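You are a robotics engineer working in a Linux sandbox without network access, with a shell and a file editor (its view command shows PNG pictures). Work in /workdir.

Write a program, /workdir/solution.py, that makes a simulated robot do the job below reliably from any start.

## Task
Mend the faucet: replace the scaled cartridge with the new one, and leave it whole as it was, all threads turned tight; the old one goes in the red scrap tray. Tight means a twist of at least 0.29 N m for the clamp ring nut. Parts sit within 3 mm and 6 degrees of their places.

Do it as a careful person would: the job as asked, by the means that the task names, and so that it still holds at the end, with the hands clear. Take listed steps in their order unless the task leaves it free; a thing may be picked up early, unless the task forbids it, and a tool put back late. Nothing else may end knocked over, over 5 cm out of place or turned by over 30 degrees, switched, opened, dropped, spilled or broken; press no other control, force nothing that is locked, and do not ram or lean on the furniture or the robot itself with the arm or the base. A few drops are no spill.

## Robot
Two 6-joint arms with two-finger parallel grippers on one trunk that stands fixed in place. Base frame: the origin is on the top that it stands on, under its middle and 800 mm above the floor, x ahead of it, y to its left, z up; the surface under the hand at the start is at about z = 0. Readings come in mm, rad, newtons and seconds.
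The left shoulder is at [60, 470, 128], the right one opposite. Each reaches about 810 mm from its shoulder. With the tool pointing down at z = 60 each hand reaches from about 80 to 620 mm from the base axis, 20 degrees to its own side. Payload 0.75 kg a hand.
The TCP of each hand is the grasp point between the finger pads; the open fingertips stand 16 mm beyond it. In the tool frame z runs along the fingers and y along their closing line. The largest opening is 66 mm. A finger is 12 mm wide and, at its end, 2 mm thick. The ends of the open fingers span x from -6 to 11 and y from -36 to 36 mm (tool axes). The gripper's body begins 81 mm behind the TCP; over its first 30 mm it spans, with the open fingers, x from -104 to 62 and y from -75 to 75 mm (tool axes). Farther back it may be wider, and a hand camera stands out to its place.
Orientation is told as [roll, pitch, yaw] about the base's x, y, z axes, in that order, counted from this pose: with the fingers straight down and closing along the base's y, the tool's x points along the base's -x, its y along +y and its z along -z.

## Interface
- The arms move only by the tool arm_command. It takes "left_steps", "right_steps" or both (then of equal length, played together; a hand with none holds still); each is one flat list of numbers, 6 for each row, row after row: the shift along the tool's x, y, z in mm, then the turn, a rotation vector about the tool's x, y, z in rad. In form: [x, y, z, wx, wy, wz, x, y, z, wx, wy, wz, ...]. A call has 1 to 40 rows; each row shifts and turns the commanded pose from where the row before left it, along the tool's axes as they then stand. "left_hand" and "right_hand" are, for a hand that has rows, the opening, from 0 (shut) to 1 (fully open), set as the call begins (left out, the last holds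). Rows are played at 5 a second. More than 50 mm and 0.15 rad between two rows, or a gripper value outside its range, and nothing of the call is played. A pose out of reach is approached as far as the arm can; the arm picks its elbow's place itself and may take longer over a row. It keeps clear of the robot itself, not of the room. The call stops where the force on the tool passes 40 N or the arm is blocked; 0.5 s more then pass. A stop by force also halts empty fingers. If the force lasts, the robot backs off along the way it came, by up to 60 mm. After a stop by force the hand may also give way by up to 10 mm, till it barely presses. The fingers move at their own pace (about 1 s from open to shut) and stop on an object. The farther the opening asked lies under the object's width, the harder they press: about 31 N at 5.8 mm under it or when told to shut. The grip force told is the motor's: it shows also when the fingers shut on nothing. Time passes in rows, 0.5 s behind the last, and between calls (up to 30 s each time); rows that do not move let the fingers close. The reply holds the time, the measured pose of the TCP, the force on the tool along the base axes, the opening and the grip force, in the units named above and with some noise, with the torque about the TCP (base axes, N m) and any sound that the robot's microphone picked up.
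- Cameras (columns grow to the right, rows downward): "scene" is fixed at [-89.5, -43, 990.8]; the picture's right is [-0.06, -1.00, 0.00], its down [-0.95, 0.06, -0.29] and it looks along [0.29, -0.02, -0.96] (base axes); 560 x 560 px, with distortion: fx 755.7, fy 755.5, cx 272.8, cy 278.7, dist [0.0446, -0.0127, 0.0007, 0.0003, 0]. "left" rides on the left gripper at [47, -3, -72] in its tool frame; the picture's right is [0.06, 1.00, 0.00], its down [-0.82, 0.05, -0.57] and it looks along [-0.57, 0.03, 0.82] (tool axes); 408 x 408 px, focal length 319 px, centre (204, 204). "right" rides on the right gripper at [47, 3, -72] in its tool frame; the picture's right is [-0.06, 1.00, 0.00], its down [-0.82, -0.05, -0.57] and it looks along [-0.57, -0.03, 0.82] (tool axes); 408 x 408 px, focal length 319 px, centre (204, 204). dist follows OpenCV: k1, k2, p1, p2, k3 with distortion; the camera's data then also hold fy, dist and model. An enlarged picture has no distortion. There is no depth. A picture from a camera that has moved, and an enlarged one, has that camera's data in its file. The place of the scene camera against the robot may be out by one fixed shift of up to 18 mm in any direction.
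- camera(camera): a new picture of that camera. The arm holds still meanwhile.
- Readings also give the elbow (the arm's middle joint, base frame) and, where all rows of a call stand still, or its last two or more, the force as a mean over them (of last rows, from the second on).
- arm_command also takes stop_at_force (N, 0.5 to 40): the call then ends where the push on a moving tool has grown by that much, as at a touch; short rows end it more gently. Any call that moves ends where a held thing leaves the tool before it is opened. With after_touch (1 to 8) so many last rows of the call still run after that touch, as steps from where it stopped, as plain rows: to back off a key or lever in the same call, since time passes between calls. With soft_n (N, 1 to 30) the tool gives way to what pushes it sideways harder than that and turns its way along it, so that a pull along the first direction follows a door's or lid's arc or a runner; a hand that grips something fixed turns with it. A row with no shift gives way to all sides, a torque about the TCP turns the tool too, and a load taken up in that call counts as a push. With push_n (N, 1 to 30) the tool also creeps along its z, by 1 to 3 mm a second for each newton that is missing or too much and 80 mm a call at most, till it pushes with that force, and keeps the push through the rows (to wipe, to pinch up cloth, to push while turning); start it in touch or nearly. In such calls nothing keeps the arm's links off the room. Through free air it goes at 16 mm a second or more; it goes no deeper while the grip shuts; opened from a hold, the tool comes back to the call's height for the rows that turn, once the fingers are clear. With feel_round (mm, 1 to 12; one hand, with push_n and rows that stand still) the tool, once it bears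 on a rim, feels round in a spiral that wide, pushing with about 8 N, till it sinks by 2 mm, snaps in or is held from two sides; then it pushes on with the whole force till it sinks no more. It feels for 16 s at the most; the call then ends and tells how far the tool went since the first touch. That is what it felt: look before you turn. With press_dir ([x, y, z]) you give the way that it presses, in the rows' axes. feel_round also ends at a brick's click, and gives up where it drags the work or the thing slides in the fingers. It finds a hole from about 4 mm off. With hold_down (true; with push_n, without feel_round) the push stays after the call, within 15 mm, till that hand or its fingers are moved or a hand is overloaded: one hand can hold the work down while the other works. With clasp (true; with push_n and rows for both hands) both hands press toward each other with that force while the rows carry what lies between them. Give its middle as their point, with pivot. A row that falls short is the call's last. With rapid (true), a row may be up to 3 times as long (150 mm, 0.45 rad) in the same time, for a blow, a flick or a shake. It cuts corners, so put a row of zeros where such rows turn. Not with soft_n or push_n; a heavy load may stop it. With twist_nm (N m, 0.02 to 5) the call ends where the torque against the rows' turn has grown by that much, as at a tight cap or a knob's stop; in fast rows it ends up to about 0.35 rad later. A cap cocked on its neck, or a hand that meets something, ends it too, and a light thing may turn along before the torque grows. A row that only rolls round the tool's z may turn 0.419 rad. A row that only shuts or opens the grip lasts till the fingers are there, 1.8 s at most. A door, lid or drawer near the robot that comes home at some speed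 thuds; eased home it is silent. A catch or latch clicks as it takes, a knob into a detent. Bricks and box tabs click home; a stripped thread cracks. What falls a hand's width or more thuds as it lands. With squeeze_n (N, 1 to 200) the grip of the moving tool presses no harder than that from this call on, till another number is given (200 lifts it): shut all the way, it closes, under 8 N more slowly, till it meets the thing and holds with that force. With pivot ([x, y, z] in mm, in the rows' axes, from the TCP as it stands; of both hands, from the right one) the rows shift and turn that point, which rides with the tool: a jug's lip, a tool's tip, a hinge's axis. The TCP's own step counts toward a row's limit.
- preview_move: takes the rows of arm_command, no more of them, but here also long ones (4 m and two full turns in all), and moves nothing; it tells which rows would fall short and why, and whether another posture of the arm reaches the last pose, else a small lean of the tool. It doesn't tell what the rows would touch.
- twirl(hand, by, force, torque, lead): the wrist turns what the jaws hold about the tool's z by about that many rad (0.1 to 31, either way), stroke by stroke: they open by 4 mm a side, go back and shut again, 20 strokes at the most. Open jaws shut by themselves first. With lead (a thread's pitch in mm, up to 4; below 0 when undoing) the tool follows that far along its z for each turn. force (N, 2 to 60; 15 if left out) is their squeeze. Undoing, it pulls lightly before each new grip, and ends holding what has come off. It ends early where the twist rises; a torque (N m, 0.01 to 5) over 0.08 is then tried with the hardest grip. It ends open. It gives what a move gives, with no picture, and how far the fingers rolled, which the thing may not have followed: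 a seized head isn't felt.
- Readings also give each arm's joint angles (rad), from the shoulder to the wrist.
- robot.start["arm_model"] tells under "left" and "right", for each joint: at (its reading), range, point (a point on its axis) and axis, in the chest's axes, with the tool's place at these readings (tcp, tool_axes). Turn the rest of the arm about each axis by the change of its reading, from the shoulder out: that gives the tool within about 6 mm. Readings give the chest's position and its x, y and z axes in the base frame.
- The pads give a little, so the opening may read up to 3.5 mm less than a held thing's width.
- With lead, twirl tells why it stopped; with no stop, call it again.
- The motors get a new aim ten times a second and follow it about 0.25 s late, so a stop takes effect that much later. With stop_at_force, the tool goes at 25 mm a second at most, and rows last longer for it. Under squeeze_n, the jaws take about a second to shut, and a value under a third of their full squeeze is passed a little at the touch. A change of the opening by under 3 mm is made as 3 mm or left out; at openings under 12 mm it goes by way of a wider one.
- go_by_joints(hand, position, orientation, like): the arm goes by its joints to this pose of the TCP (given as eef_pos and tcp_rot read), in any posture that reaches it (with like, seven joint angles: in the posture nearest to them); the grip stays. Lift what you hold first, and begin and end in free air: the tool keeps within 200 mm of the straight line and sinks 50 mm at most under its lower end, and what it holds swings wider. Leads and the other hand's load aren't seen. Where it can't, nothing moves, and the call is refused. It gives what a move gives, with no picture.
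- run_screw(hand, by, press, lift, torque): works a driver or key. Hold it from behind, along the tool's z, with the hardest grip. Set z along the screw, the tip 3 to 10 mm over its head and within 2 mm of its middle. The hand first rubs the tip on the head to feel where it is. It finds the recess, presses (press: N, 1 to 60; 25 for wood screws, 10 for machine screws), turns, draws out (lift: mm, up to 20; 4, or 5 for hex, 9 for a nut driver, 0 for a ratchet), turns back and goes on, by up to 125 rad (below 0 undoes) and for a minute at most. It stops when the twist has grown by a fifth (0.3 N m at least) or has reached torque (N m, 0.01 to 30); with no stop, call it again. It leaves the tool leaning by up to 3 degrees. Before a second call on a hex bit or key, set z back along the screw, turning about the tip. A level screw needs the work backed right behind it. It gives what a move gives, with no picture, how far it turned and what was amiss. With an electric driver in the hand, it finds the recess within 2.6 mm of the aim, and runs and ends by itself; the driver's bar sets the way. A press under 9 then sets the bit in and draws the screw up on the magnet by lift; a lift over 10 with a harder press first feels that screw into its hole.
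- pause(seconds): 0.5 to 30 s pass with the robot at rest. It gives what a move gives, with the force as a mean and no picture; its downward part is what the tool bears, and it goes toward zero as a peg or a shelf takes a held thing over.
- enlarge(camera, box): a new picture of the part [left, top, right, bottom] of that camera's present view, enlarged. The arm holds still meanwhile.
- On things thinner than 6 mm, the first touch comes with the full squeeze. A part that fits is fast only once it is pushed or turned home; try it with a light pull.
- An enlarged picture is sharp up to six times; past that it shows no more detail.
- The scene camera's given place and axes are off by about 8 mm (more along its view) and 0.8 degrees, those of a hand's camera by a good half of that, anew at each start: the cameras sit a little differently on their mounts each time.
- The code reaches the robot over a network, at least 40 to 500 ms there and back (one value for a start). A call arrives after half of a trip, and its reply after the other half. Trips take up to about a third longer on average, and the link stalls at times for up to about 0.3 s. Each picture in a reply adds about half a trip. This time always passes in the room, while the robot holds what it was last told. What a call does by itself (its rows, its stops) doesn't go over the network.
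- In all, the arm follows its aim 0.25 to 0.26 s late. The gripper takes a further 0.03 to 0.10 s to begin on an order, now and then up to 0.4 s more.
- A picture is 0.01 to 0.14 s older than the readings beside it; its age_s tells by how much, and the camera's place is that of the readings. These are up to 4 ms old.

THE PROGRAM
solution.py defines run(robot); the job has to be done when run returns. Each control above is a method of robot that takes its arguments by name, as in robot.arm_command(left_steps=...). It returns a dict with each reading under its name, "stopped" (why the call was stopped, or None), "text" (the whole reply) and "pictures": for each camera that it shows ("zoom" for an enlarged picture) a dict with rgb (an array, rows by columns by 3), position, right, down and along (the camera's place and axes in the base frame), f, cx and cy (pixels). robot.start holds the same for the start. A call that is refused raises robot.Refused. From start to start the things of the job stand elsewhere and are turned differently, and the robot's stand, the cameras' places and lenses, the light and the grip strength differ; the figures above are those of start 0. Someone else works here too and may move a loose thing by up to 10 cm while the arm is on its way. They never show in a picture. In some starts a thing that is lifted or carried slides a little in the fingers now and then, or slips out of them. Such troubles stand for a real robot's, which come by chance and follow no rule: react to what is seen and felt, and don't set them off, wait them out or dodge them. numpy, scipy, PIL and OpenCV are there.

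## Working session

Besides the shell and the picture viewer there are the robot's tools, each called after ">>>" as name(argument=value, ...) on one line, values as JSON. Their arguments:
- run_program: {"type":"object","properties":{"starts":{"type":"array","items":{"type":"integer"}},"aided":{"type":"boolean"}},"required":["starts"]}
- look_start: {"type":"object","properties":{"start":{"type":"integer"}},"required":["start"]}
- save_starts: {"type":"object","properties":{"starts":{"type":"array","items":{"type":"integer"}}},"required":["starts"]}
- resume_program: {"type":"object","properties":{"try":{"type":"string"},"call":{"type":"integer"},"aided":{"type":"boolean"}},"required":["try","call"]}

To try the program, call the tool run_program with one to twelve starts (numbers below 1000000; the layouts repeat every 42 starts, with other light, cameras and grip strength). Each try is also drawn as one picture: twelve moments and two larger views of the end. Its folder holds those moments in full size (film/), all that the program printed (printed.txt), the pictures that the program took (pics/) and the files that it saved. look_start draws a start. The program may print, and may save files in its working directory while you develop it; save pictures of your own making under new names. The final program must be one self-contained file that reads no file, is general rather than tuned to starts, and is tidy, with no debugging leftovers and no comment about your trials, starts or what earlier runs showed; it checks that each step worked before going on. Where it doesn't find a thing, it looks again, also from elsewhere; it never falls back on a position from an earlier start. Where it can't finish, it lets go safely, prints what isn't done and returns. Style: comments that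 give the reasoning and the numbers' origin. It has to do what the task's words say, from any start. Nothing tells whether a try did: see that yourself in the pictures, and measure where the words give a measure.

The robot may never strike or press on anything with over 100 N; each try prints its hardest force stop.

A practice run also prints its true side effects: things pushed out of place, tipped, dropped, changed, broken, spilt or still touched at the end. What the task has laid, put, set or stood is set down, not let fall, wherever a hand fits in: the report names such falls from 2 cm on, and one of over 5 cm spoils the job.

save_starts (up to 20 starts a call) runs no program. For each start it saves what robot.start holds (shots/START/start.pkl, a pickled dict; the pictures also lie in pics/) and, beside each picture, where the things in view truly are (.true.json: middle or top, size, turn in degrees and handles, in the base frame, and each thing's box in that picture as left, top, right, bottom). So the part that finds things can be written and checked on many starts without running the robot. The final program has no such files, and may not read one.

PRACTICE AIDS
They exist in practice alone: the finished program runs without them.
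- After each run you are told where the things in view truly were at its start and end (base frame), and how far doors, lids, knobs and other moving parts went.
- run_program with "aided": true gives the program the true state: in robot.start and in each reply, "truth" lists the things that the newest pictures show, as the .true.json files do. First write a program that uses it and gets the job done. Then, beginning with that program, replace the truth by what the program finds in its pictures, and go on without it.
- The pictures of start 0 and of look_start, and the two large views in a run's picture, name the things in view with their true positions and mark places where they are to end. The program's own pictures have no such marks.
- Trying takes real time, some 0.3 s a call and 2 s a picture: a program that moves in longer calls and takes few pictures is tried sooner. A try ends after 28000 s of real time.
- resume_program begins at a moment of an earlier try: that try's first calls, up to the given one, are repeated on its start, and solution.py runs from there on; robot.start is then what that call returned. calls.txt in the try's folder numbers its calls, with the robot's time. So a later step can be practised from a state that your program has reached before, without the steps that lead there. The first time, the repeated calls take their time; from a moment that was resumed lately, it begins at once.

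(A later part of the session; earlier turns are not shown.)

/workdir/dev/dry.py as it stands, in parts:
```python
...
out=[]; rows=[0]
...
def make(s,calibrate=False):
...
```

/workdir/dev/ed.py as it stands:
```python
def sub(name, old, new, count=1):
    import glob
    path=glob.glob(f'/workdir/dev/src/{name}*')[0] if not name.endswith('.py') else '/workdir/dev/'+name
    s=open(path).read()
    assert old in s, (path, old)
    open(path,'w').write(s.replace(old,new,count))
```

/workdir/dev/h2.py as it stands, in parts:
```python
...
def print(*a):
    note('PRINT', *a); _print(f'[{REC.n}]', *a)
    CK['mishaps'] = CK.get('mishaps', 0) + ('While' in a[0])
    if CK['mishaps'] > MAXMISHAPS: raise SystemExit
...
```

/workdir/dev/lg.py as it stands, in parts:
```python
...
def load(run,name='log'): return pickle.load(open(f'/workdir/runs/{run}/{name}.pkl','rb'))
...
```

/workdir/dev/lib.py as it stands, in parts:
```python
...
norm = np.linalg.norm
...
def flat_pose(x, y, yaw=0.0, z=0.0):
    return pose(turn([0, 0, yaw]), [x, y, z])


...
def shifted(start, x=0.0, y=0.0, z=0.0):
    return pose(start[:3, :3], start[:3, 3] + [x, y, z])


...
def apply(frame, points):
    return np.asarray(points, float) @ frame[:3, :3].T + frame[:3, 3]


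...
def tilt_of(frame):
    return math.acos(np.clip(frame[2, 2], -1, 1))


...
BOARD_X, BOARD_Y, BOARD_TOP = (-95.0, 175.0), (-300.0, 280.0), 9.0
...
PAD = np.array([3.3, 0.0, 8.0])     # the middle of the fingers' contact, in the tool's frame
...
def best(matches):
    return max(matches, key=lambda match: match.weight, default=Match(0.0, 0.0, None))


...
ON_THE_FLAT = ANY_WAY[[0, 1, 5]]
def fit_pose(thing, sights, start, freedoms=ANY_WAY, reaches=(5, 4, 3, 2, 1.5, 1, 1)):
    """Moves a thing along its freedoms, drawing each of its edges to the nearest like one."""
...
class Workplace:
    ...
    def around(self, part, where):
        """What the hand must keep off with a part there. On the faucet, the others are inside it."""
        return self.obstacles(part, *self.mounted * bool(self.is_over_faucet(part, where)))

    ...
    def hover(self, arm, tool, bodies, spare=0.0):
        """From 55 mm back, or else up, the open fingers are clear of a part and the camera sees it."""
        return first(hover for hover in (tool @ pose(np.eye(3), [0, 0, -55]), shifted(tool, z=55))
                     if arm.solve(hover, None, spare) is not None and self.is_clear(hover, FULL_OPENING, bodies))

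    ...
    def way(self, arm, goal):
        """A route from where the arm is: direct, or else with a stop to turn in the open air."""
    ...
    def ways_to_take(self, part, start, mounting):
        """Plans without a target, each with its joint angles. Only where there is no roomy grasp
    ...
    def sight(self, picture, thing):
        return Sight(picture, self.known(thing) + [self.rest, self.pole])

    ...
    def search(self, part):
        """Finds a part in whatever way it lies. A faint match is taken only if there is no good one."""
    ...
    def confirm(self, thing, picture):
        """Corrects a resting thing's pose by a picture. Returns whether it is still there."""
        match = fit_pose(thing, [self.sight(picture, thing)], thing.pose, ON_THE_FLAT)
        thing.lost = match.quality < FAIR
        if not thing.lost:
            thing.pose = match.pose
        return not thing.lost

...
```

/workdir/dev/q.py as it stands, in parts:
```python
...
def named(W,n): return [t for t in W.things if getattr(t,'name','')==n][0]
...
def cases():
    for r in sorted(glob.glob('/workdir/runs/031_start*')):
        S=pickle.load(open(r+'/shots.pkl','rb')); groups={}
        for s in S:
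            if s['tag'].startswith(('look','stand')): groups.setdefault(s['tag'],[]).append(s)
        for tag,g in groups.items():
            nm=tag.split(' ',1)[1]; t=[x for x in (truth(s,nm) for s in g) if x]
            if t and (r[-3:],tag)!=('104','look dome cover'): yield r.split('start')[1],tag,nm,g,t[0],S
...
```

```bash
cd /workdir && grep -h "identify" runs/03[34]_*/trace.txt | python3 -c "
import sys,re,numpy as np
rows=[]
for l in sys.stdin:
    m=re.search(r'identify (.*?) (\d+) near.*? q([-\d.]+) w([-\d]+).*true c\[(.*?)\].*mine c\[(.*?)\]',l)
    if not m: continue
    t=np.array(m[5].split(),float); me=np.array(m[6].split(),float)
    rows.append((m[1],int(m[2]),float(m[3]),int(m[4]),np.linalg.norm(t-me)))
for n in sorted(set(r[0] for r in rows)):
    print(n)
    print('  ok ',sorted([(r[2],r[3],r[1]) for r in rows if r[0]==n and r[4]<8])[:9])
    print('  bad',sorted([(r[2],r[3],r[1],round(r[4])) for r in rows if r[0]==n and r[4]>=8])[-7:])
"; grep -h "confirm " runs/03[34]_*/trace.txt | python3 -c "
import sys,re,numpy as np,collections
d=collections.defaultdict(list)
for l in sys.stdin:
    m=re.search(r'confirm (.*?) (True|False) q([-\d.]+)',l)
    if m: d[m[1]].append(float(m[3]))
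for k,v in d.items(): print(k,len(v),sorted(v)[:10],np.median(v))
"
```

```text
clamp ring nut
  ok  [(0.39, 490, 6), (0.43, 282, 3), (0.45, 204, 3), (0.45, 366, 3), (0.46, 357, 4), (0.46, 655, 7), (0.46, 736, 6), (0.49, 227, 3), (0.5, 545, 4)]
  bad []
dome cover
  ok  [(0.31, 89, 4), (0.33, 155, 4), (0.37, 211, 4), (0.37, 229, 6), (0.38, 207, 4), (0.38, 215, 4), (0.39, 217, 4), (0.4, 446, 8), (0.42, 137, 2)]
  bad [(0.16, -18, 2, 145), (0.17, -25, 4, 454), (0.17, -24, 3, 143), (0.17, -23, 3, 446), (0.22, 12, 3, 341), (0.23, 23, 3, 463), (0.25, 29, 3, 459)]
handle
  ok  [(0.39, 293, 4), (0.41, 290, 4), (0.41, 391, 4), (0.42, 642, 8), (0.43, 375, 4), (0.43, 438, 4), (0.43, 634, 7), (0.44, 373, 4), (0.45, 473, 4)]
  bad []
new cartridge
  ok  [(0.0, 0, 0), (0.0, 0, 3), (0.0, 0, 3), (0.0, 0, 3), (0.0, 0, 3), (0.0, 0, 3), (0.0, 0, 3), (0.0, 0, 3), (0.0, 0, 3)]
  bad [(0.15, -40, 3, 454), (0.16, -29, 3, 452), (0.17, -20, 3, 452), (0.18, -21, 4, 480), (0.18, -19, 4, 480), (0.19, -14, 6, 493), (0.3, 46, 3, 482)]
scaled cartridge
  ok  [(0.4, 375, 7), (0.43, 171, 4), (0.43, 244, 3), (0.44, 268, 3), (0.44, 457, 6), (0.46, 234, 3), (0.46, 284, 3), (0.47, 281, 3)]
  bad []
scrap tray 59 [0.05, 0.13, 0.14, 0.14, 0.16, 0.18, 0.19, 0.25, 0.27, 0.28] 0.41
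handle 37 [0.02, 0.17, 0.3, 0.33, 0.33, 0.37, 0.39, 0.4, 0.42, 0.42] 0.49
dome cover 43 [0.24, 0.29, 0.3, 0.32, 0.33, 0.34, 0.34, 0.36, 0.36, 0.37] 0.41
clamp ring nut 41 [0.03, 0.29, 0.34, 0.36, 0.39, 0.4, 0.41, 0.43, 0.43, 0.43] 0.51
scaled cartridge 33 [0.29, 0.35, 0.35, 0.36, 0.36, 0.37, 0.38, 0.38, 0.38, 0.39] 0.42
new cartridge 24 [0.25, 0.42, 0.43, 0.44, 0.44, 0.45, 0.45, 0.46, 0.46, 0.47] 0.48
```

```bash
cd /workdir && for f in runs/03[34]_*/trace.txt; do grep -H -E "confirm (scrap|handle|clamp|new).* False" $f | cut -c6-190; done; echo; grep -h -E "cpu" runs/034_*/trace.txt; cat dev/pl.py | head -60
```

```text
033_start119/trace.txt: 249   531 confirm clamp ring nut False q0.03 [124.4 142.7   9. ] b-79 t0 | true c[124. 201.  20.] b-38 t0 (mine c[124.4 142.7  19.9])
033_start42/trace.txt: 190   448 confirm scrap tray False q0.25 [  99.3 -233.2    9. ] b0 t0 | true c[ 100. -230.   23.] b0 t0 (mine c[  99.3 -233.2   23. ])
033_start70/trace.txt: 239   554 confirm new cartridge False q0.25 [ 68.4 229.8  26.9] b-107 t90 | true c[104. 216.  27.] b-17 t90 (mine c[103.  217.5  28.2])
033_start70/trace.txt: 525  1155 confirm handle False q0.02 [111.7 -33.4   9. ] b1 t0 | true c[150. -17.  23.] b29 t90 (mine c[112.3 -65.9  22.2])
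033_start70/trace.txt: 608  1489 confirm handle False q0.17 [ -1.4 206.5  30.5] b83 t174 | true c[-35. 210.  19.] b-96 t177 (mine c[-34.8 210.5  20.6])
034_start130/trace.txt:  40   120 confirm scrap tray False q0.05 [ 100.7 -217.6    9. ] b66 t0 | true c[ 100. -230.   23.] b0 t0 (mine c[ 100.7 -217.6   23. ])
034_start130/trace.txt: 643  1463 confirm scrap tray False q0.19 [  98.1 -230.7    9. ] b0 t0 | true c[ 100. -229.   23.] b0 t0 (mine c[  98.1 -230.7   23. ])
034_start130/trace.txt: 644  1463 confirm scrap tray False q0.14 [-170.4   38.4    9. ] b-1 t0 | true c[ 100. -229.   23.] b0 t0 (mine c[-170.4   38.4   23. ])
034_start134/trace.txt: 353  1070 confirm scrap tray False q0.18 [  99.9 -229.1    9. ] b93 t0 | true c[ 100. -230.   23.] b0 t0 (mine c[  99.9 -229.1   23. ])
034_start134/trace.txt: 402  1225 confirm scrap tray False q0.16 [ 100.6 -228.9    9. ] b92 t0 | true c[ 100. -230.   23.] b0 t0 (mine c[ 100.6 -228.9   23. ])
034_start134/trace.txt: 407  1239 confirm scrap tray False q0.14 [  99.9 -229.2    9. ] b93 t0 | true c[ 100. -230.   23.] b0 t0 (mine c[  99.9 -229.2   23. ])
034_start134/trace.txt: 412  1253 confirm scrap tray False q0.13 [ 100.4 -228.9    9. ] b92 t0 | true c[ 100. -230.   23.] b0 t0 (mine c[ 100.4 -228.9   23. ])
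034_start134/trace.txt: 415  1260 confirm scrap tray False q0.27 [ 101.8 -229.3    9. ] b91 t0 | true c[ 100. -230.   23.] b0 t0 (mine c[ 101.8 -229.3   23. ])

 648  1472 cpu 119
 510  1163 cpu 135
 443   870 cpu 57
 574  1433 cpu 81
 641  1698 cpu 161
 757  1983 cpu 252
 534  1218 cpu 88
 542  1202 cpu 110
"""planner on the true poses of dropped parts"""
from dry import *
import q
G=pickle.load(open('/workdir/dev/good.pkl','rb'))
k=int(sys.argv[1])
for i,(run,tag,nm,g,t,S) in enumerate(q.cases()):
    if i%2!=k or G.get((run,tag)) is None or tag.startswith('stand'): continue
    if len(sys.argv)>2 and run+tag.split()[1] not in sys.argv[2:]: continue
    J=make(int(run)); part=q.named(J,nm); T=G[run,tag]
    order=[J.handle,J.dome,J.nut,J.old,J.new]
    for p in order[:order.index(part)]:
        J.scrap() if p is J.old else J.lay_aside(p)
    if part in J.mounted: J.mounted.remove(part)
    part.pose=T; out.clear(); t0=time.time(); part.lost=True
    try:
        J.scrap() if part is J.old else J.put_on(part) if part is J.new else J.lay_aside(part); res='ok'
    except Mishap as e: res=f'FAIL {e}'
    print(run,nm[:4],part.middle@T[:3,:3].T+T[:3,3],f't{tilt_of(T)*57.3:.0f}',res,f'{time.time()-t0:.0f}s',' '.join(o.split(':')[-1] for o in out),flush=True)
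```

```bash
cd /workdir && cat dev/src/10_geom.py dev/src/20_picture.py dev/src/30_board.py
```

```text
import collections
import contextlib
import functools
import itertools
import math

import cv2
import numpy as np
from scipy.spatial import ConvexHull
from scipy.spatial.transform import Rotation

# Units: mm, rad, N. Unless said otherwise, places are in the BENCH frame: its origin is on the
# table under the faucet's axis, z is up and the spout points along -y.

inv = np.linalg.inv
norm = np.linalg.norm
UP = np.array([0.0, 0.0, 1.0])
TOOL_DOWN = np.diag([-1.0, 1.0, -1.0])      # the tool's axes at roll = pitch = yaw = 0


class Mishap(Exception):
    """A step that did not work this time; the text says what was seen or felt."""


def turn(vector):
    return cv2.Rodrigues(np.asarray(vector, float))[0]


def turn_vector(matrix):
    return Rotation.from_matrix(matrix).as_rotvec()


def pose(axes, place):
    result = np.eye(4)
    result[:3, :3], result[:3, 3] = axes, place
    return result


def flat_pose(x, y, yaw=0.0, z=0.0):
    return pose(turn([0, 0, yaw]), [x, y, z])


def down_pose(x, y, z, yaw):
    """The tool with its fingers straight down; at yaw 0 they close along y."""
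    return pose(turn([0, 0, yaw]) @ TOOL_DOWN, [x, y, z])


def nudged(start, step):
    """A pose shifted by step[:3] and turned about its own origin by step[3:], in outer axes."""
    return pose(turn(step[3:]) @ start[:3, :3], start[:3, 3] + step[:3])


def shifted(start, x=0.0, y=0.0, z=0.0):
    return pose(start[:3, :3], start[:3, 3] + [x, y, z])


def gap(goal, start):
    """The step that nudges start into goal."""
    return np.r_[goal[:3, 3] - start[:3, 3], turn_vector(goal[:3, :3] @ start[:3, :3].T)]


def apply(frame, points):
    return np.asarray(points, float) @ frame[:3, :3].T + frame[:3, 3]


def unit(vectors):
    return vectors / (norm(vectors, axis=-1, keepdims=True) + 1e-12)


def wrap(angle, period=2 * math.pi):
    return (angle + period / 2) % period - period / 2


def heading(frame):
    """The yaw of a frame, read from its y axis, which an upright part and the tool share."""
    return math.atan2(-frame[0, 1], frame[1, 1])


def bearing(frame):
    """The yaw of a part, read from its x axis, which stays level when it tips or lies."""
    return math.atan2(frame[1, 0], frame[0, 0])


def tilt_of(frame):
    return math.acos(np.clip(frame[2, 2], -1, 1))


def ring(radius, z, count=24):
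    angles = np.arange(count) * 2 * math.pi / count
    return np.c_[radius * np.cos(angles), radius * np.sin(angles), np.full(count, float(z))]


def cylinder(radius, bottom, top):
    return np.vstack([ring(radius, bottom), ring(radius, top)])


def box(xs, ys, zs):
    return np.array([[x, y, z] for x in xs for y in ys for z in zs], float)


def sphere(count):
    """Unit vectors, spread evenly by steps of the golden angle."""
    z, angles = (np.arange(count) + 0.5) / count * 2 - 1, np.arange(count) * math.pi * (3 - 5 ** 0.5)
    return np.c_[np.sqrt(1 - z * z) * np.cos(angles), np.sqrt(1 - z * z) * np.sin(angles), z]


def convex(points):
    return points[ConvexHull(points).vertices]


def lathe(*profile, count=24):
    """The rings of a turned shape, each from its radius and height."""
    return [ring(radius, z, count) for radius, z in profile]


def prism(*profile):
    """The rings of a square-cut shape, each from its half width, half depth and height."""
    return [np.array([[x, y, z], [-x, y, z], [-x, -y, z], [x, -y, z]], float) for x, y, z in profile]


def bar(*profile):
    """The rings of an arm that runs along -y, each from its y, half width, bottom and top."""
    rings = [np.array([[x, y, low], [x, y, high], [-x, y, high], [-x, y, low]], float) for y, x, low, high in profile]
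    return rings + [np.tile(rings[-1].mean(0), (4, 1))]


# ---------------------------------------------------------------------------------------------
# Pictures
# ---------------------------------------------------------------------------------------------

def sample(image, pixels):
    """Bilinear samples at an (n, m, 2) array of pixels."""
    pixels = np.asarray(pixels, np.float32)
    return cv2.remap(image, pixels[..., 0], pixels[..., 1], cv2.INTER_LINEAR,
                     borderMode=cv2.BORDER_REPLICATE)


def blur(image, sigma):
    return cv2.GaussianBlur(image, (0, 0), sigma)


def ramp(values, low, high):
    return np.clip((values - low) / (high - low), 0, 1)


class Picture:
    """A pinhole picture. Its pose starts as the robot told it and is corrected by its owner."""

    def __init__(self, data):
        self.f, self.size = data["f"], data["rgb"].shape[0]
        self.centre = np.array([data["cx"], data["cy"]]) - 0.5      # told from the pixel's corner
        rgb = data["rgb"]
        if data.get("dist") is not None:
            cx, cy = self.centre
            lens = np.array([[self.f, 0, cx], [0, data.get("fy", self.f), cy], [0, 0, 1]])
            ideal = np.array([[self.f, 0, cx], [0, self.f, cy], [0, 0, 1]])
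            rgb = cv2.undistort(rgb, lens, np.asarray(data["dist"], float), None, ideal)
        self.rgb = rgb.astype(np.float32)
        axes = np.column_stack([data["right"], data["down"], data["along"]])
        self.pose = pose(Rotation.from_matrix(axes).as_matrix(), data["position"])
        # Ratios of the colours stay the same in a shadow, unlike the brightness.
        smooth = blur(self.rgb, 0.9) + 6
        self.blue = np.log(smooth[..., 2] / smooth[..., 0])
        self.warm = np.log(smooth[..., 0] / smooth[..., 1])
        self.light = smooth.mean(2)
        self.board_blue = self._board_level()
        self.hidden = np.zeros(self.blue.shape, np.uint8)           # behind the hand's own fingers

    def _board_level(self):
        """The board is by far the largest blue thing: about 0.8 to 1.2, by the colour cast."""
        counts, edges = np.histogram(self.blue[self.light > 25], 45, (0.6, 1.5))
        if counts.sum() < 300:
            return 1.0
        return float(edges[np.convolve(counts, np.ones(7), "same").argmax()]) + 0.01

    def hide_robot(self):
        """The robot's own head and arms are dark, and reach in from the picture's border."""
        dark = (self.light < 0.3 * np.percentile(self.light, 90)) & (self.blue < self.board_blue - 0.15)
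        labels = cv2.connectedComponents(np.pad(dark, 1, constant_values=True).astype(np.uint8))[1]
        robot = cv2.morphologyEx((labels == labels[0, 0]).astype(np.uint8), cv2.MORPH_CLOSE, np.ones((21, 21), np.uint8))
        self.hidden = cv2.dilate(robot, np.ones((9, 9), np.uint8))[1:-1, 1:-1]

    def project(self, points, camera=None):
        camera = self.pose if camera is None else camera
        local = (np.asarray(points, float) - camera[:3, 3]) @ camera[:3, :3]
        return self.f * local[..., :2] / np.maximum(local[..., 2:], 1.0) + self.centre

    def depth(self, points, camera=None):
        camera = self.pose if camera is None else camera
        return (np.asarray(points, float) - camera[:3, 3]) @ camera[:3, 2]

    def rays(self, pixels):
        local = (np.asarray(pixels, float) - self.centre) / self.f
        return np.concatenate([local, np.ones_like(local[..., :1])], -1) @ self.pose[:3, :3].T

    def at_height(self, pixels, z):
        rays = self.rays(pixels)
        reach = (z - self.pose[2, 3]) / np.minimum(rays[..., 2:], -1e-3)
        return self.pose[:3, 3] + reach * rays

    def inside(self, pixels, margin=3):
        return ((pixels > margin) & (pixels < self.size - 1 - margin)).all(-1)

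    def lookup(self, image, pixels):
        index = np.clip(np.rint(pixels), 0, self.size - 1).astype(int)
        return image[index[..., 1], index[..., 0]]

    def paint(self, canvas, points, value, camera=None):
        """Fills the outline of a convex solid on a canvas of any scale."""
        camera = self.pose if camera is None else camera
        local = (points - camera[:3, 3]) @ camera[:3, :3]
        near = local[:, 2] < 10
        if near.all():
            return
        if near.any():      # cut off what lies behind the lens
            behind, ahead = local[near][:, None], local[~near][None]
            share = (10 - behind[..., 2:]) / (ahead[..., 2:] - behind[..., 2:])
            local = np.vstack([local[~near], (behind + share * (ahead - behind)).reshape(-1, 3)])
        pixels = self.f * local[:, :2] / local[:, 2:] + self.centre
        pixels = (pixels + 0.5) * canvas.shape[0] / self.size - 0.5
        cv2.fillConvexPoly(canvas, cv2.convexHull(np.rint(pixels * 8).astype(np.int32)), value,
                           cv2.LINE_8, 3)

    def outline(self, solids, margin=0, camera=None):
        mask = np.zeros(self.blue.shape, np.uint8)
        for solid in solids:
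            self.paint(mask, solid, 1, camera)
        return cv2.dilate(mask, np.ones((2 * margin + 1,) * 2, np.uint8)) if margin else mask

    def normals(self, points, tangents, camera=None):
        """Where the points of an edge fall in the picture, and the edge's normals there."""
        pixels = self.project(points, camera)
        along = unit(self.project(points + 0.1 * tangents, camera) - pixels)
        return pixels, np.c_[-along[:, 1], along[:, 0]]


# ---------------------------------------------------------------------------------------------
# The work board and the faucet's base plate: the gauge that every camera is set by
# ---------------------------------------------------------------------------------------------

# Sizes as measured in pictures from many sides.
BOARD_X, BOARD_Y, BOARD_TOP = (-95.0, 175.0), (-300.0, 280.0), 9.0
PLATE_X, PLATE_Y, PLATE_TOP = (-49.9, 49.9), (-104.9, 54.8), 23.0
BOARD = box(BOARD_X, BOARD_Y, (0, BOARD_TOP))
TABLE = box((-260, 200), (-420, 420), [0])      # as far as a thing from the board can get
PLATE = box(PLATE_X, PLATE_Y, (BOARD_TOP, PLATE_TOP))
BODY = [cylinder(32, PLATE_TOP, 27), cylinder(27.5, PLATE_TOP, 84), cylinder(21.5, 84, 94),
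        box((-15, 15), (-112, 0), (45, 72))]
WHOLE_FAUCET = BODY + [cylinder(27.5, 84, 112), cylinder(18, 112, 144), box((-11, 11), (-86, 0), (132, 149))]


def slab_edges(xs, ys, zs, rounding, eye, spacing):
    """The outline of a slab with rounded edges as seen from eye: points, tangents, outward normals."""
    parts = []
    for axis, side in ((0, 0), (0, 1), (1, 0), (1, 1)):
        out, along = np.eye(3)[axis] * (2 * side - 1), np.eye(3)[1 - axis]
        low, high = (ys, xs)[axis]
        level = (xs, ys)[axis][side]
        side_seen = (eye[axis] - level) * out[axis] > -rounding
        z = zs[0] + rounding if side_seen else zs[1] - rounding
        core = np.abs(out) * level - out * rounding + UP * z
        normal = unit(np.cross(along, eye - core))
        normal *= np.sign(normal @ out)
        points = core + normal * rounding + np.arange(low + 6, high - 5, spacing)[:, None] * along
        parts.append(np.hstack([points, np.tile(np.r_[along, normal], (len(points), 1))]))
    return np.vstack(parts)


def edges_in_view(picture, covers, with_rim):
    """The edges of the plate and the board's rim that a picture should show, and what blocks it."""
    eye = picture.pose[:3, 3]
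    rim = slab_edges(BOARD_X, BOARD_Y, (0, BOARD_TOP), 1.5, eye, 4.0)
    rim[:, 6:] *= -1
    model = np.vstack([rim, slab_edges(PLATE_X, PLATE_Y, (BOARD_TOP, PLATE_TOP), 2.0, eye, 3.0)])
    blocked = picture.outline(covers, 5) | picture.hidden
    pixels = picture.project(model[:, :3])
    keep = (picture.depth(model[:, :3]) > 20) & picture.inside(pixels) & (picture.lookup(blocked, pixels) == 0)
    # The plate hides the rim of the board behind it from a low eye.
    keep[:len(rim)] &= with_rim & (picture.lookup(picture.outline([PLATE], 4), pixels[:len(rim)]) == 0)
    return model[keep], blocked


def board_edges(picture, reach, covers, with_rim=True):
    """Finds the borders of the blue within reach pixels of where the picture's pose puts them.

    Returns the model's points, the pixels found and the normals (toward the blue)."""
    model, blocked = edges_in_view(picture, covers, with_rim)
    if len(model) < 8:
        return np.zeros((0, 3)), np.zeros((0, 2)), np.zeros((0, 2))
    points = model[:, :3]
    pixels, normals = picture.normals(points, model[:, 3:6])
    normals *= np.sign(((picture.project(points + model[:, 6:]) - pixels) * normals).sum(1))[:, None]

    def across(image, middles, steps):
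        return sample(image, middles[:, None] + steps[None, :, None] * normals[:, None])

    steps = np.arange(-reach - 4, reach + 4.01, 0.5)
    blue = across(picture.blue, pixels, steps)
    inner, outer = blue[:, 16:], blue[:, :-16]
    score = np.minimum(inner - outer, 0.6) * (np.abs(inner - picture.board_blue) < 0.25)
    score *= across(picture.warm, pixels, steps)[:, :-16] < 0.55            # not the red tray
    score += 0.3 * np.clip(blue[:, 10:-6] - blue[:, 6:-10], 0, 0.5) - 0.1 * np.abs(steps[8:-8]) / reach
    found = pixels + steps[8:-8][score.argmax(1)][:, None] * normals
    # To a fraction of a pixel: the share of blue in each sample, with the other colour nulled.
    steps = np.arange(-3.5, 3.51, 0.25)
    for _ in range(2):
        colours = across(picture.rgb, found, steps)
        level = colours[..., 2] - colours[..., 0] * np.exp(across(picture.blue, found, np.array([-3.0])))
        low, high = level[:, :4].mean(1, keepdims=True), level[:, -4:].mean(1, keepdims=True)
        share = np.clip((level - low) / np.maximum(high - low, 1.0), -0.2, 1.2)
        found = found + np.clip(5.25 * (0.5 - share[:, 4:-4].mean(1)), -1.5, 1.5)[:, None] * normals
    good = (score.max(1) > 0.3) & picture.inside(found) & (picture.lookup(blocked, found) == 0)
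    return points[good], found[good], normals[good]


def edge_errors(picture, camera, points, pixels, normals):
    """The edges' misses in pixels, and their derivatives by a nudge of the camera."""
    offset = points - camera[:3, 3]
    local = offset @ camera[:3, :3]
    flat = local[:, :2] / local[:, 2:]
    errors = ((picture.f * flat + picture.centre - pixels) * normals).sum(1)
    slope = np.c_[normals, -(normals * flat).sum(1)] * (picture.f / local[:, 2:]) @ camera[:3, :3].T
    return errors, np.c_[-slope, np.cross(slope, offset)]


def rough_align(picture, covers, spread):
    """Slides a drawing of the board over the blurred picture; works from some 60 pixels off."""
    size = 136
    seen = (picture.blue > picture.board_blue - 0.28).astype(np.float32)
    known = ((picture.hidden == 0) & (picture.warm < 0.55) & (picture.light > 16)).astype(np.float32)
    seen, known = (cv2.resize(a, (size, size), interpolation=cv2.INTER_AREA) for a in (seen, known))
    start, step = picture.pose, np.zeros(6)

    def misses(step):
        canvas = np.zeros((size, size), np.float32)
        for solid, value in [(BOARD, 1), (PLATE, 0)] + [(cover, 0) for cover in covers]:
            picture.paint(canvas, solid, value, nudged(start, step))
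        return (canvas - seen) * known

    probes = np.diag([4.0, 4.0, 4.0, 0.015, 0.015, 0.015])
    for sigma in (12, 12, 8, 8, 5, 5, 3, 3, 2, 2):
        errors = blur(misses(step), sigma).ravel()
        slopes = np.array([blur(misses(step + p) - misses(step - p), sigma).ravel() / (2 * p.sum())
                           for p in probes])
        weights = 0.2 / (1 + (errors / 0.3) ** 2)
        step -= np.linalg.solve((slopes * weights) @ slopes.T + np.diag(spread ** -2.0),
                                (slopes * weights) @ errors + step / spread ** 2)
    picture.pose = nudged(start, step)


def align(picture, covers, spread, reaches=(12, 5, 3), with_rim=True):
    """Corrects a picture's pose by the board's edges. Returns those of their points that fit."""
    start = picture.pose
    for reach in reaches:
        edges = board_edges(picture, reach, covers, with_rim)
        for _ in range(5):
            errors, slopes = edge_errors(picture, picture.pose, *edges)
            weights = 2 / (1 + (errors / (0.15 * reach)) ** 2)
            step = np.linalg.solve((slopes.T * weights) @ slopes + np.diag(spread ** -2.0),
                                   (slopes.T * weights) @ errors + gap(picture.pose, start) / spread ** 2)
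            picture.pose = nudged(picture.pose, -step)
    return edges[0][np.abs(errors) < 1]


def find_slab(picture, votes, slab, around, reach):
    """The pose of a flat slab whose middle is within reach of a pose's, or None unless a quarter shows.

    The picture's votes for the slab are laid onto its plane, and a drawing of it is tried there in
    every place and turn. A slab looks the same from both ends; the lesser turn is taken."""
    cell, middle, size = 4.0, slab.mean(0) * [1, 1, 0], np.ptp(slab, axis=0)
    half = int((norm(size) / 2 + 25) / cell)

    def grid(count):
        axis = np.arange(-count, count + 1) * cell
        return np.stack(np.meshgrid(axis, axis, [0.0], indexing="ij"), -1)[:, :, 0]

    places = grid(half + int(reach / cell)) + middle
    ground = apply(around, places + UP * slab[:, 2].max())
    pixels = picture.project(ground)
    seen = picture.inside(pixels) & (picture.depth(ground) > 20) & (picture.lookup(picture.hidden, pixels) == 0)
    votes = (picture.lookup(votes, pixels) * seen).astype(np.float32)
    best, found = size[0] * size[1] / cell ** 2 / 4, None
    for yaw in np.radians(np.arange(-90, 90, 2.0)):
        outside = (np.abs(grid(half) @ turn([0, 0, yaw])) - size / 2)[..., :2].max(-1)
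        drawing = np.where(outside < 0, 1.0, np.where(outside < 25, -0.5, 0.0))
        scores = cv2.matchTemplate(votes, drawing.astype(np.float32), cv2.TM_CCORR)
        i, j = np.unravel_index(scores.argmax(), scores.shape)
        if scores[i, j] > best:
            best, found = scores[i, j], around @ flat_pose(*places[i + half, j + half, :2], yaw) @ flat_pose(*-middle[:2])
    return found


def find_bench(picture):
    """The bench frame in the base frame and the count of edge points that bear it out, or None.

    The picture has its pose in the base frame. The faucet's plate lies off the board's middle, so
    its edges tell the two ends apart."""
    told, blue = picture.pose, picture.blue - picture.board_blue
    bare = (blue < -0.6) & (picture.light > 75) & (picture.warm < 0.4)
    votes = np.where(np.abs(blue) < 0.25, 1.0, np.where(bare, -1.0, -0.15))     # dark: an arm in the way
    board = find_slab(picture, votes, BOARD, flat_pose(210, 0), 350)
    if board is None:
        return None
    middle, results = flat_pose(np.mean(BOARD_X), np.mean(BOARD_Y)), []
    spread = np.array([25, 25, 20, 0.03, 0.03, 0.05])
    for end in (0, math.pi):
        picture.pose = inv(board @ middle @ flat_pose(0, 0, end) @ inv(middle)) @ told
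        rough_align(picture, WHOLE_FAUCET, spread)
        results.append((len(align(picture, WHOLE_FAUCET, spread)), picture.pose))
    fitting, picture.pose = max(results, key=lambda result: result[0])
    bench = told @ inv(picture.pose)
    return flat_pose(bench[0, 3], bench[1, 3], heading(bench)), fitting
```

```bash
cd /workdir && cat dev/src/40_model.py; cat dev/ed.py dev/build.py
```

```text
# ---------------------------------------------------------------------------------------------
# Where a hand truly is
# ---------------------------------------------------------------------------------------------

JOINTS = [0, 1, 3, 4, 5, 6]         # of the seven that are told, the third is a dummy
FULL_OPENING = 66.0
# Corners of an open finger's outline as its camera sees it (tool frame, the finger at +y): back
# of the outer edge, outer tip, near and far corner of the tip, back of the far edge.
FINGER = np.array([[13.26, 42.85, -6], [8.31, 35.0, 16], [8.31, 33.41, 16], [-1.81, 33.41, 16],
                   [-8.84, 34.43, -14]])


def finger_corners(sign, opening):
    return (FINGER + [0, (opening - FULL_OPENING) / 2, 0]) * [1, sign, 1]


def finger_edges():
    """Points and tangents along the outline of both open fingers."""
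    points, tangents = [], []
    for sign in (-1, 1):
        corners = finger_corners(sign, FULL_OPENING)
        for a, b, count, margin in ((0, 1, 14, 0.06), (2, 3, 8, 0.15), (3, 4, 18, 0.06)):
            points.append(corners[a] + np.linspace(margin, 1 - margin, count)[:, None] * (corners[b] - corners[a]))
            tangents.append(np.tile(unit(corners[b] - corners[a]) * sign, (count, 1)))
    return np.vstack(points), np.vstack(tangents)


class Chain:
    """The arm's geometry as the robot tells it, in the base frame."""

    def __init__(self, start, side):
        told = start["arm_model"][side]
        chest = pose(np.array(start["chest axes"]).T, start["chest position"])
        self.home = np.array(told["at"])[JOINTS]
        self.limits = np.array(told["range"])[JOINTS]
        self.points = apply(chest, np.array(told["point"])[JOINTS])
        self.axes = unit(np.array(told["axis"])[JOINTS] @ chest[:3, :3].T)
        self.tool = chest @ pose(Rotation.from_matrix(np.array(told["tool_axes"]).T).as_matrix(), told["tcp"])
        self.shoulder = self.points[1]

    def links(self, q):
        """The tool's pose, and a point and the direction of each joint's axis."""
        frame, points, axes = np.eye(4), np.zeros((6, 3)), np.zeros((6, 3))
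        for i in range(6):
            points[i], axes[i] = frame[:3, :3] @ self.points[i] + frame[:3, 3], frame[:3, :3] @ self.axes[i]
            spin = turn(self.axes[i] * (q[i] - self.home[i]))
            frame = frame @ pose(spin, self.points[i] - spin @ self.points[i])
        return frame @ self.tool, points, axes

    def forward(self, q):
        return self.links(q)[0]

    def jacobian(self, q):
        tool, points, axes = self.links(q)
        return np.vstack([np.cross(axes, tool[:3, 3] - points).T, axes.T])

    def inverse(self, goal, q):
        """The joints for a pose, in the posture of q; None where it is out of reach."""
        q = np.array(q, float)
        for _ in range(60):
            tool, points, axes = self.links(q)
            step = np.linalg.lstsq(np.vstack([np.cross(axes, tool[:3, 3] - points).T, axes.T]),
                                   gap(goal, tool), rcond=None)[0]
            largest = np.abs(step).max()
            q += step * min(1.0, 0.25 / (largest + 1e-12))
            if largest < 1e-5:
                return q
        return None

    def weight_torques(self, q):
        """N m at each joint from rough link masses; sag and flex both grow with it."""
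        tool, points, axes = self.links(q)
        masses = ((0.8, (points[1] + points[2]) / 2, 1), (0.8, (points[2] + points[4]) / 2, 2),
                  (0.9, apply(tool, [-10, 0, -115]), 5))
        torques = np.zeros(6)
        for mass, place, last in masses:
            lever = place - points[:last + 1]
            torques[:last + 1] += 0.00981 * mass * (axes[:last + 1, 1] * lever[:, 0] - axes[:last + 1, 0] * lever[:, 1])
        return torques


class View:
    """A hand camera's picture, with the joint readings that it was taken at."""

    def __init__(self, picture, q, opening, covers):
        self.picture, self.q, self.opening, self.covers = picture, q, opening, covers
        self.edges = None
        self.slack = np.zeros(6)        # what the arm's model leaves unexplained in this one view


class Calibration:
    """Maps joint readings to the true poses of the tool and its camera in the bench frame.

    The readings are off by a fixed angle at each joint and by a little flex, and the camera sits
    some mm off its mount. All of it is fitted to the board's edges and the fingers' outline."""

    OFFSETS, MOUNT, BENCH, FLEX = slice(0, 6), slice(6, 12), slice(12, 16), slice(16, 18)
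    SPREAD = np.r_[0.02, 0.02, 0.02, 0.05, 0.04, 0.05, 6, 6, 8, 0.01, 0.01, 0.01, 25, 25, 3, 0.03, 0.0015, 0.008]
    SLACK = np.array([0.25, 0.25, 0.25, 0.001, 0.001, 0.001])

    def __init__(self, chain, mount, bench):
        self.chain, self.told_mount, self.told_bench = chain, mount, bench
        self.x = np.zeros(len(self.SPREAD))
        self.views, self.fingers = [], None

    def offsets(self, q, x=None):
        x = self.x if x is None else x
        offsets = x[self.OFFSETS].copy()
        offsets[[1, 4]] += x[self.FLEX] * (self.chain.weight_torques(q)[[1, 4]] - [7.0, 0.0])
        return offsets

    def bench(self, x=None):
        dx, dy, dz, yaw = (self.x if x is None else x)[self.BENCH]
        return self.told_bench @ flat_pose(dx, dy, yaw, dz)

    def mount(self, x=None):
        return nudged(self.told_mount, (self.x if x is None else x)[self.MOUNT])

    def tool(self, q, x=None):
        return inv(self.bench(x)) @ self.chain.forward(q + self.offsets(q, x))

    def camera(self, q, x=None):
        return self.tool(q, x) @ self.mount(x)

    def readings_for(self, tool, near):
        """The readings at which the tool truly has this pose; None where it is out of reach."""
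        q = self.chain.inverse(self.bench() @ tool, near + self.offsets(near))
        return None if q is None else q - self.offsets(q)

    def place(self, view):
        """Gives a view its camera's pose and marks what the fingers hide in it."""
        picture = view.picture
        picture.pose = nudged(self.camera(view.q), view.slack)
        picture.hidden[:] = 0
        for sign in (-1, 1):
            back, outer, near, far, root = picture.project(finger_corners(sign, view.opening), self.mount())
            outline = np.array([outer + 600 * unit(back - outer), outer, near, far, far + 600 * unit(root - far)])
            cv2.fillConvexPoly(picture.hidden, np.clip(outline, -9000, 9000).astype(np.int32), 1)
        picture.hidden = cv2.dilate(picture.hidden, np.ones((9 if self.fingers else 41,) * 2, np.uint8))

    def find_fingers(self):
        """The fingers stay put from view to view, so the mean of the views shows them alone."""
        views = [view for view in self.views if view.opening > FULL_OPENING - 1]
        picture = views[0].picture
        mean = np.mean([view.picture.rgb[..., 2] for view in views], 0)
        points, tangents = finger_edges()
        mount = self.mount()
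        normals = picture.normals(points, tangents, mount)[1]
        if self.fingers is None:
            span = np.arange(-24, 24.1, 1.5)
            shifts = np.stack(np.meshgrid(span[3:-3], span[3:-3], span), -1).reshape(-1, 3) @ mount[:3, :3].T
            pixels, shade = picture.project(points - shifts[:, None], mount), blur(np.log(mean + 5), 2)
            contrast = (sample(shade, pixels + 4 * normals) - sample(shade, pixels - 4 * normals)).mean(1)
            self.x[6:9] += shifts[contrast.argmax()]
        pixels = picture.project(points, self.mount())
        steps = np.arange(-7, 7.01, 0.25)
        profile = cv2.blur(sample(mean, pixels[:, None] + steps[None, :, None] * normals[:, None]), (5, 1))
        rise = np.maximum(profile[:, 4:] - profile[:, :-4], 0)
        rise = np.maximum(rise - 0.5 * rise.max(1, keepdims=True), 1e-6)
        self.fingers = (picture, points, pixels + (rise @ steps[2:-2] / rise.sum(1))[:, None] * normals, normals)

    def fit(self, tolerance, rounds=3):
        """Gauss-Newton over all views, with each view's own slack eliminated."""
        probes = np.diag(self.SPREAD * 1e-3)
        for _ in range(rounds):
            matrix, pull, parts = np.diag(self.SPREAD ** -2.0), -self.x / self.SPREAD ** 2, []
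            for view in self.views:
                camera = self.camera(view.q)
                by_x = np.array([gap(self.camera(view.q, self.x + p), camera) / p.sum() for p in probes]).T
                errors, slopes = edge_errors(view.picture, nudged(camera, view.slack), *view.edges)
                weights = 2 / max(1.0, tolerance) ** 2 / (1 + (errors / tolerance) ** 2)
                own = (slopes.T * weights) @ slopes
                own_pull = own @ view.slack - (slopes.T * weights) @ errors
                soften = inv(np.eye(6) + own * self.SLACK ** 2)
                matrix += by_x.T @ soften @ own @ by_x
                pull += by_x.T @ soften @ own_pull
                parts.append((view, by_x, own, own_pull))
            if self.fingers:
                errors, slopes = edge_errors(self.fingers[0], self.mount(), *self.fingers[1:])
                weights = 1 / (1 + errors ** 2)
                matrix[self.MOUNT, self.MOUNT] += (slopes.T * weights) @ slopes
                pull[self.MOUNT] -= (slopes.T * weights) @ errors
            step = np.linalg.solve(matrix, pull)
            self.x += step
            for view, by_x, own, own_pull in parts:
                view.slack = np.linalg.solve(own + np.diag(self.SLACK ** -2.0), own_pull - own @ by_x @ step)
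        for view in self.views:
            self.place(view)

    def refine(self, reaches, views=None):
        for reach in reaches:
            for view in self.views if views is None else views:
                self.place(view)
                view.edges = board_edges(view.picture, reach, view.covers)
            self.fit(max(0.4, 0.15 * reach), 2)

    def add_rough(self, view):
        """Takes in a view while the model is still rough."""
        self.place(view)
        picture = view.picture
        spread = np.array([25, 25, 12, 0.06, 0.06, 0.06]) * (0.5 if self.views else 1.0)
        rough_align(picture, view.covers, spread)
        align(picture, view.covers, spread, (14, 8))
        view.edges = board_edges(picture, 6, view.covers)
        self.views.append(view)
        for tolerance in (30, 8, 3):
            self.fit(tolerance, 2)

    def misfit(self):
        """The share of all edge points that the model misses by over a pixel."""
        errors = np.concatenate([edge_errors(view.picture, self.camera(view.q), *view.edges)[0] for view in self.views])
        return np.mean(np.abs(errors) > 1.2) if len(errors) > 400 else 1.0


def sub(name, old, new, count=1):
    import glob
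    path=glob.glob(f'/workdir/dev/src/{name}*')[0] if not name.endswith('.py') else '/workdir/dev/'+name
    s=open(path).read()
    assert old in s, (path, old)
    open(path,'w').write(s.replace(old,new,count))
import sys,glob
src=''.join(open(f).read() for f in sorted(glob.glob('/workdir/dev/src/*.py')))
open('/workdir/dev/lib.py','w').write(src)
if len(sys.argv)>1: src+='\n'+''.join(open(f).read()+'\n' for f in sys.argv[1:])
open('/workdir/solution.py','w').write(src.rstrip()+'\n')
```

```bash
cd /workdir/dev && export OMP_NUM_THREADS=1 && python3 - <<'E'
from ed import sub
sub('55','''                self.tray.pose = fit_pose(self.tray, [self.sight(picture, self.tray)], shifted(found, z=BOARD_TOP),
                                          2 * ON_THE_FLAT, (12, 12, 8, 6)).pose
                self.confirm(self.tray, picture)
                if not self.tray.lost:
                    return
''','''                # The tray is nearly square, so its colour alone may have it a quarter turn out.
                starts = [found @ flat_pose(0, 0, yaw, BOARD_TOP) for yaw in (0, math.pi / 2)]
                sights, reaches = [self.sight(picture, self.tray)], (12, 12, 8, 6, 4, 3, 2, 1)
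                self.tray.pose = best(fit_pose(self.tray, sights, start, 2 * ON_THE_FLAT, reaches) for start in starts).pose
                if self.confirm(self.tray, picture):
                    return
''')
sub('55','''            if matches[-1].quality > GOOD:
''','''            if matches[-1].quality > GOOD or matches[-1].weight > AMPLE:
''')
sub('37','''# length, and so prefers the pose that explains the most.
Match = collections.namedtuple("Match", "weight quality pose")
FAIR, GOOD = 0.28, 0.38
''','''# length, and so prefers the pose that explains the most. Stray edges give a quality of up to
# about 0.25 and a weight of up to 50 mm; the true pose gives 0.3 to 0.6, by the light.
Match = collections.namedtuple("Match", "weight quality pose")
FAIR, GOOD, AMPLE = 0.28, 0.38, 140.0
''')
E
cd .. && python3 dev/build.py && cd dev && cat pl2.py && grep 118 pl0.txt pl1.txt | cut -c1-250
```

```text
from dry import *
import q
G=pickle.load(open('/workdir/dev/good.pkl','rb')); ims=[]
for run,tag,nm,g,t,S in q.cases():
    if run+tag.split()[1] not in sys.argv[1:] or tag.startswith('stand'): continue
    J=make(int(run)); part=q.named(J,nm); T=G[run,tag]
    order=[J.handle,J.dome,J.nut,J.old,J.new]
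    for p in order[:order.index(part)]: J.scrap() if p is J.old else J.lay_aside(p)
    if part in J.mounted: J.mounted.remove(part)
    part.pose=T; print(run,tag,J.f)
    names=['surf','rest','clutter','pole']+[getattr(b,'name','faucet') for b in J.obstacles(part)[4:]]
    R=[]
    for grasp,w in part.grasps(T,False):
        tool=T@grasp; d=[]
        for op in (opened(w),w+12):
            balls=hand_shape(op); d.append([(b.distance(apply(tool,balls[:,:3]))-balls[:,3]).min() for b in J.obstacles(part)])
        reach=''.join(a.side[0] for a in J.arms if a.solve(tool,None,SPARE) is not None)
        if reach: R.append((-min(d[1]),round(min(d[0])),names[int(np.argmin(d[1]))][:6],w,round(180-tilt_of(tool)*57.3),reach))
    print(len(R),[(-round(r[0]) if np.isfinite(r[0]) else r[0],*r[1:]) for r in sorted(R)[:5]])
    ims+=[q.show(s,apply(T,part.middle),[(part,T)],200,260) for s in g[:2]]
q.grid(ims,4)
pl0.txt:118 hand [116.7 -86.3  26.1] t122 FAIL no arm can take the handle where it should go 3s <3>
```

```bash
cd /workdir/dev && export OMP_NUM_THREADS=1 && cat > pl3.py <<'E'
from dry import *
import q
G=pickle.load(open('/workdir/dev/good.pkl','rb'))
for run,tag,nm,g,t,S in q.cases():
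    if run!='118' or 'hand' not in nm or G.get((run,tag)) is None or tag.startswith('stand'): continue
    J=make(int(run)); part=q.named(J,nm); T=G[run,tag]
    if tilt_of(T)<1.5: continue
    J.mounted.remove(part); part.pose=T; part.lost=False
    print(tag, T.round(2))
    for pl,qq in J.ways_to_take(part,T,False):
        tool=T@pl.grasp
        print(pl.arm.side,pl.width,pl.opening,'lean',round(180-tilt_of(tool)*57.3),'line z',tool[2,1].round(2),'grasp',apply(pl.grasp,PAD).round(), pl.grasp[:3,2].round(2), bool(J.way(pl.arm,J.hover(pl.arm,tool,J.around(part,T)))))
E
python3 pl3.py; sed -n 1,60p dry.py
```

```text
look handle [[  0.3   0.8  -0.4 149.8]
 [  0.4  -0.5  -0.7 -94.1]
 [ -0.8   0.1  -0.5  35. ]
 [  0.    0.    0.    1. ]]
right 35 49 lean 35 line z 0.42 grasp [ 0.  0. 12.] [ 0.8 -0.6  0.2] True
"""Kinematic dry run of the whole job: perfect arms and perception."""
import sys,pickle,json,time; sys.path.insert(0,'/workdir/dev')
import lib
from lib import *
np.set_printoptions(precision=0,suppress=True,linewidth=200)
class Refused(Exception): pass
class R:
    Refused=Refused
def layout(s):
    d={}
    for cam in ('scene','left','right'):
        for t in json.load(open(f'/workdir/shots/{s}/pics/000_{cam}.true.json'))['things']: d.setdefault(t['name'],t)
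    f=np.array(d['dome cover']['centre'][:2]); n=d['new cartridge']
    c=np.array(n['centre'])-[*f,0]; yaw=math.radians(n['yaw']+90)
    return f,c,yaw,n['tilt']
out=[]; rows=[0]
def play(a,aims,**k):
    for aim in aims:
        rows[0]+=int(max(norm(gap(a.chain.forward(aim),a.chain.forward(a.aim))[:3])/42,abs(aim-a.aim).max()/.135))+1; a.aim=aim
    rows[0]+=3
    a.q=a.aim.copy(); a.parked=False; a.twist=0.15
    h=k.get(a.side+'_hand')
    if h is not None: a.opening=h*66 if h else a.expect
    if a.load is not None: a.load.pose=a.tool()@a.grasp
def jump(a,T): a.q=a.aim=a.chain.inverse(T,a.q)
def slide(a,goal,most,stride=4,until=None):
    down=goal[2,3]<a.tool()[2,3]; a.sounds=''
    if down: goal=shifted(goal,z=7); a.sounds='snap'
    a.move(goal); return not down
class V: picture=1
Arm.play,Arm.jump,Arm.slide,Arm.lag,Arm.view,Arm.wait=play,jump,slide,(lambda a,q,w:0*q),(lambda a,c=():V),(lambda a:a)
Arm.give=lambda a,f:0.0
lib.print=lambda *a:None
def make(s,calibrate=False):
    f,c,yaw,tilt=layout(s%42); r=R(); r.start=pickle.load(open(f'/workdir/shots/{s%42}/start.pkl','rb'))
    J=Job(r); out.clear(); rows[0]=0
    for a in J.arms: J.park(a); a.model=Calibration(a.chain,a.mount,flat_pose(*f))
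    J.pole.pose=inv(flat_pose(*f)); J.f=f
    for a in J.arms if calibrate else ():
        for x,y,z,yw in VIEWPOINTS:
            J.travel(a,first(g for g in (down_pose(x,a.sign*(y+d),z,a.sign*(yw-math.pi/2)) for d in range(0,400,20)) if a.solve(g,None,SPARE) is not None))
    J.tray.pose,J.tray.lost=flat_pose(100,-230,0,9),False
    if tilt>45: T=J.new.resting(turn([0,0,yaw+math.pi])@rolled(90)[0],c*[1,1,0])
    else: T=flat_pose(*c[:2],yaw,9)
    J.new.pose,J.new.lost=T,False
    def search(p):
        n=len(J.look_around(np.minimum(p.centre(),[999,999,50]))); out.append(f'<{n}>'); p.lost=False
        if any(norm(p.pose[2,:3]-a[2])<.01 for a in p.rightings):
            p.pose=p.resting(turn([0,0,bearing(p.pose)])@p.upright,p.centre()*[1,1,0]+UP*9)
    J.search=search
    J.overhead=lambda:[J.park(a) for a in J.arms]; J.confirm=lambda t,p:True; J.confirm_faucet=lambda p:True; J.confirm_grasp=lambda a,p:None
    take=J.take
    def take2(part,plan,sure=False):
        plan.arm.expect=plan.width; T=part.pose@plan.grasp; G=plan.target@plan.grasp
        out.append(f"{part.name.split()[0][:3]}:{plan.arm.side[0]}{180-tilt_of(T)*57.3:.0f}/{180-tilt_of(G)*57.3:.0f}w{plan.width:.0f}{plan.target[:2,3]}t{tilt_of(plan.target)*57.3:.0f}")
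        return take(part,plan)
    J.take=take2
    tn=J.turn_nut
    def tn2(a,ang,lift=0):
        g=tn(a,ang,lift)
```

```bash
cd /workdir/dev && export OMP_NUM_THREADS=1 && python3 - <<'E'
from ed import sub
sub('55','''            if ways or mounting:
''','''            if len(ways) >= 4 or mounting:
''')
sub('55','''Only where there is no roomy grasp
        may the fingers open less widely and brush what is next to the part.''','''Only where roomy grasps are
        scarce may the fingers open less widely and brush what is next to the part.''')
E
cd .. && python3 dev/build.py && cd dev && python3 pl3.py | cut -c1-150; (python3 pl.py 0 > pl0.txt &  python3 pl.py 1 > pl1.txt; wait); grep -c " ok " pl0.txt pl1.txt; grep -h FAIL pl0.txt pl1.txt | cut -c1-200; grep -h "^118" pl?.txt | cut -c1-250
```

```text
look handle [[  0.3   0.8  -0.4 149.8]
 [  0.4  -0.5  -0.7 -94.1]
 [ -0.8   0.1  -0.5  35. ]
 [  0.    0.    0.    1. ]]
left 35 47 lean 48 line z -0.73 grasp [ 0.  0. 12.] [0.4 0.6 0.7] True
right 35 47 lean 48 line z -0.73 grasp [ 0.  0. 12.] [0.4 0.6 0.7] True
left 35 47 lean 47 line z -0.73 grasp [ 0.  0. 12.] [0.3 0.5 0.8] True
right 35 47 lean 47 line z -0.73 grasp [ 0.  0. 12.] [0.3 0.5 0.8] True
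right 35 47 lean 28 line z -0.42 grasp [ 0.  0. 12.] [ 0.8 -0.5  0.4] True
left 35 47 lean 49 line z 0.73 grasp [ 0.  0. 12.] [0.2 0.3 0.9] True
left 35 47 lean 48 line z 0.73 grasp [ 0.  0. 12.] [0.4 0.6 0.7] True
right 35 47 lean 48 line z 0.73 grasp [ 0.  0. 12.] [0.4 0.6 0.7] True
right 35 47 lean 35 line z 0.42 grasp [ 0.  0. 12.] [ 0.8 -0.6  0.2] True
right 35 47 lean 28 line z 0.42 grasp [ 0.  0. 12.] [ 0.8 -0.5  0.4] True
pl0.txt:25
pl1.txt:29
118 hand [116.7 -86.3  26.1] t122 ok 16s <3> r47/36w35[  -2.7 -212.3]t177 <4> r59/68w16[ -20.3 -193.5]t56 <4> r16/-0w35[110. -30.]t0
118 clam [-38.5 -77.   50.7] t125 ok 13s <4> r10/51w48[  -1.9 -251.9]t90 <3> r11/50w48[   4.4 -252.4]t34 <3> r-0/-0w48[   4.9 -260.1]t0
118 new  [ -6.9 100.3  25.9] t90 ok 4s <4> l33/56w34[101.   35.4]t0 <3> r-0/-0w8[0. 0.]t0
118 dome [-75.3 -95.1  32.3] t161 ok 9s <4> r38/63w54[ -63.3 -198.6]t90 <4> r34/56w54[ -32. -197.]t0
118 scal [-0.2 -1.9 98.2] t0 ok 4s <4> r0/-0w8[ 100.  -228.4]t0
```

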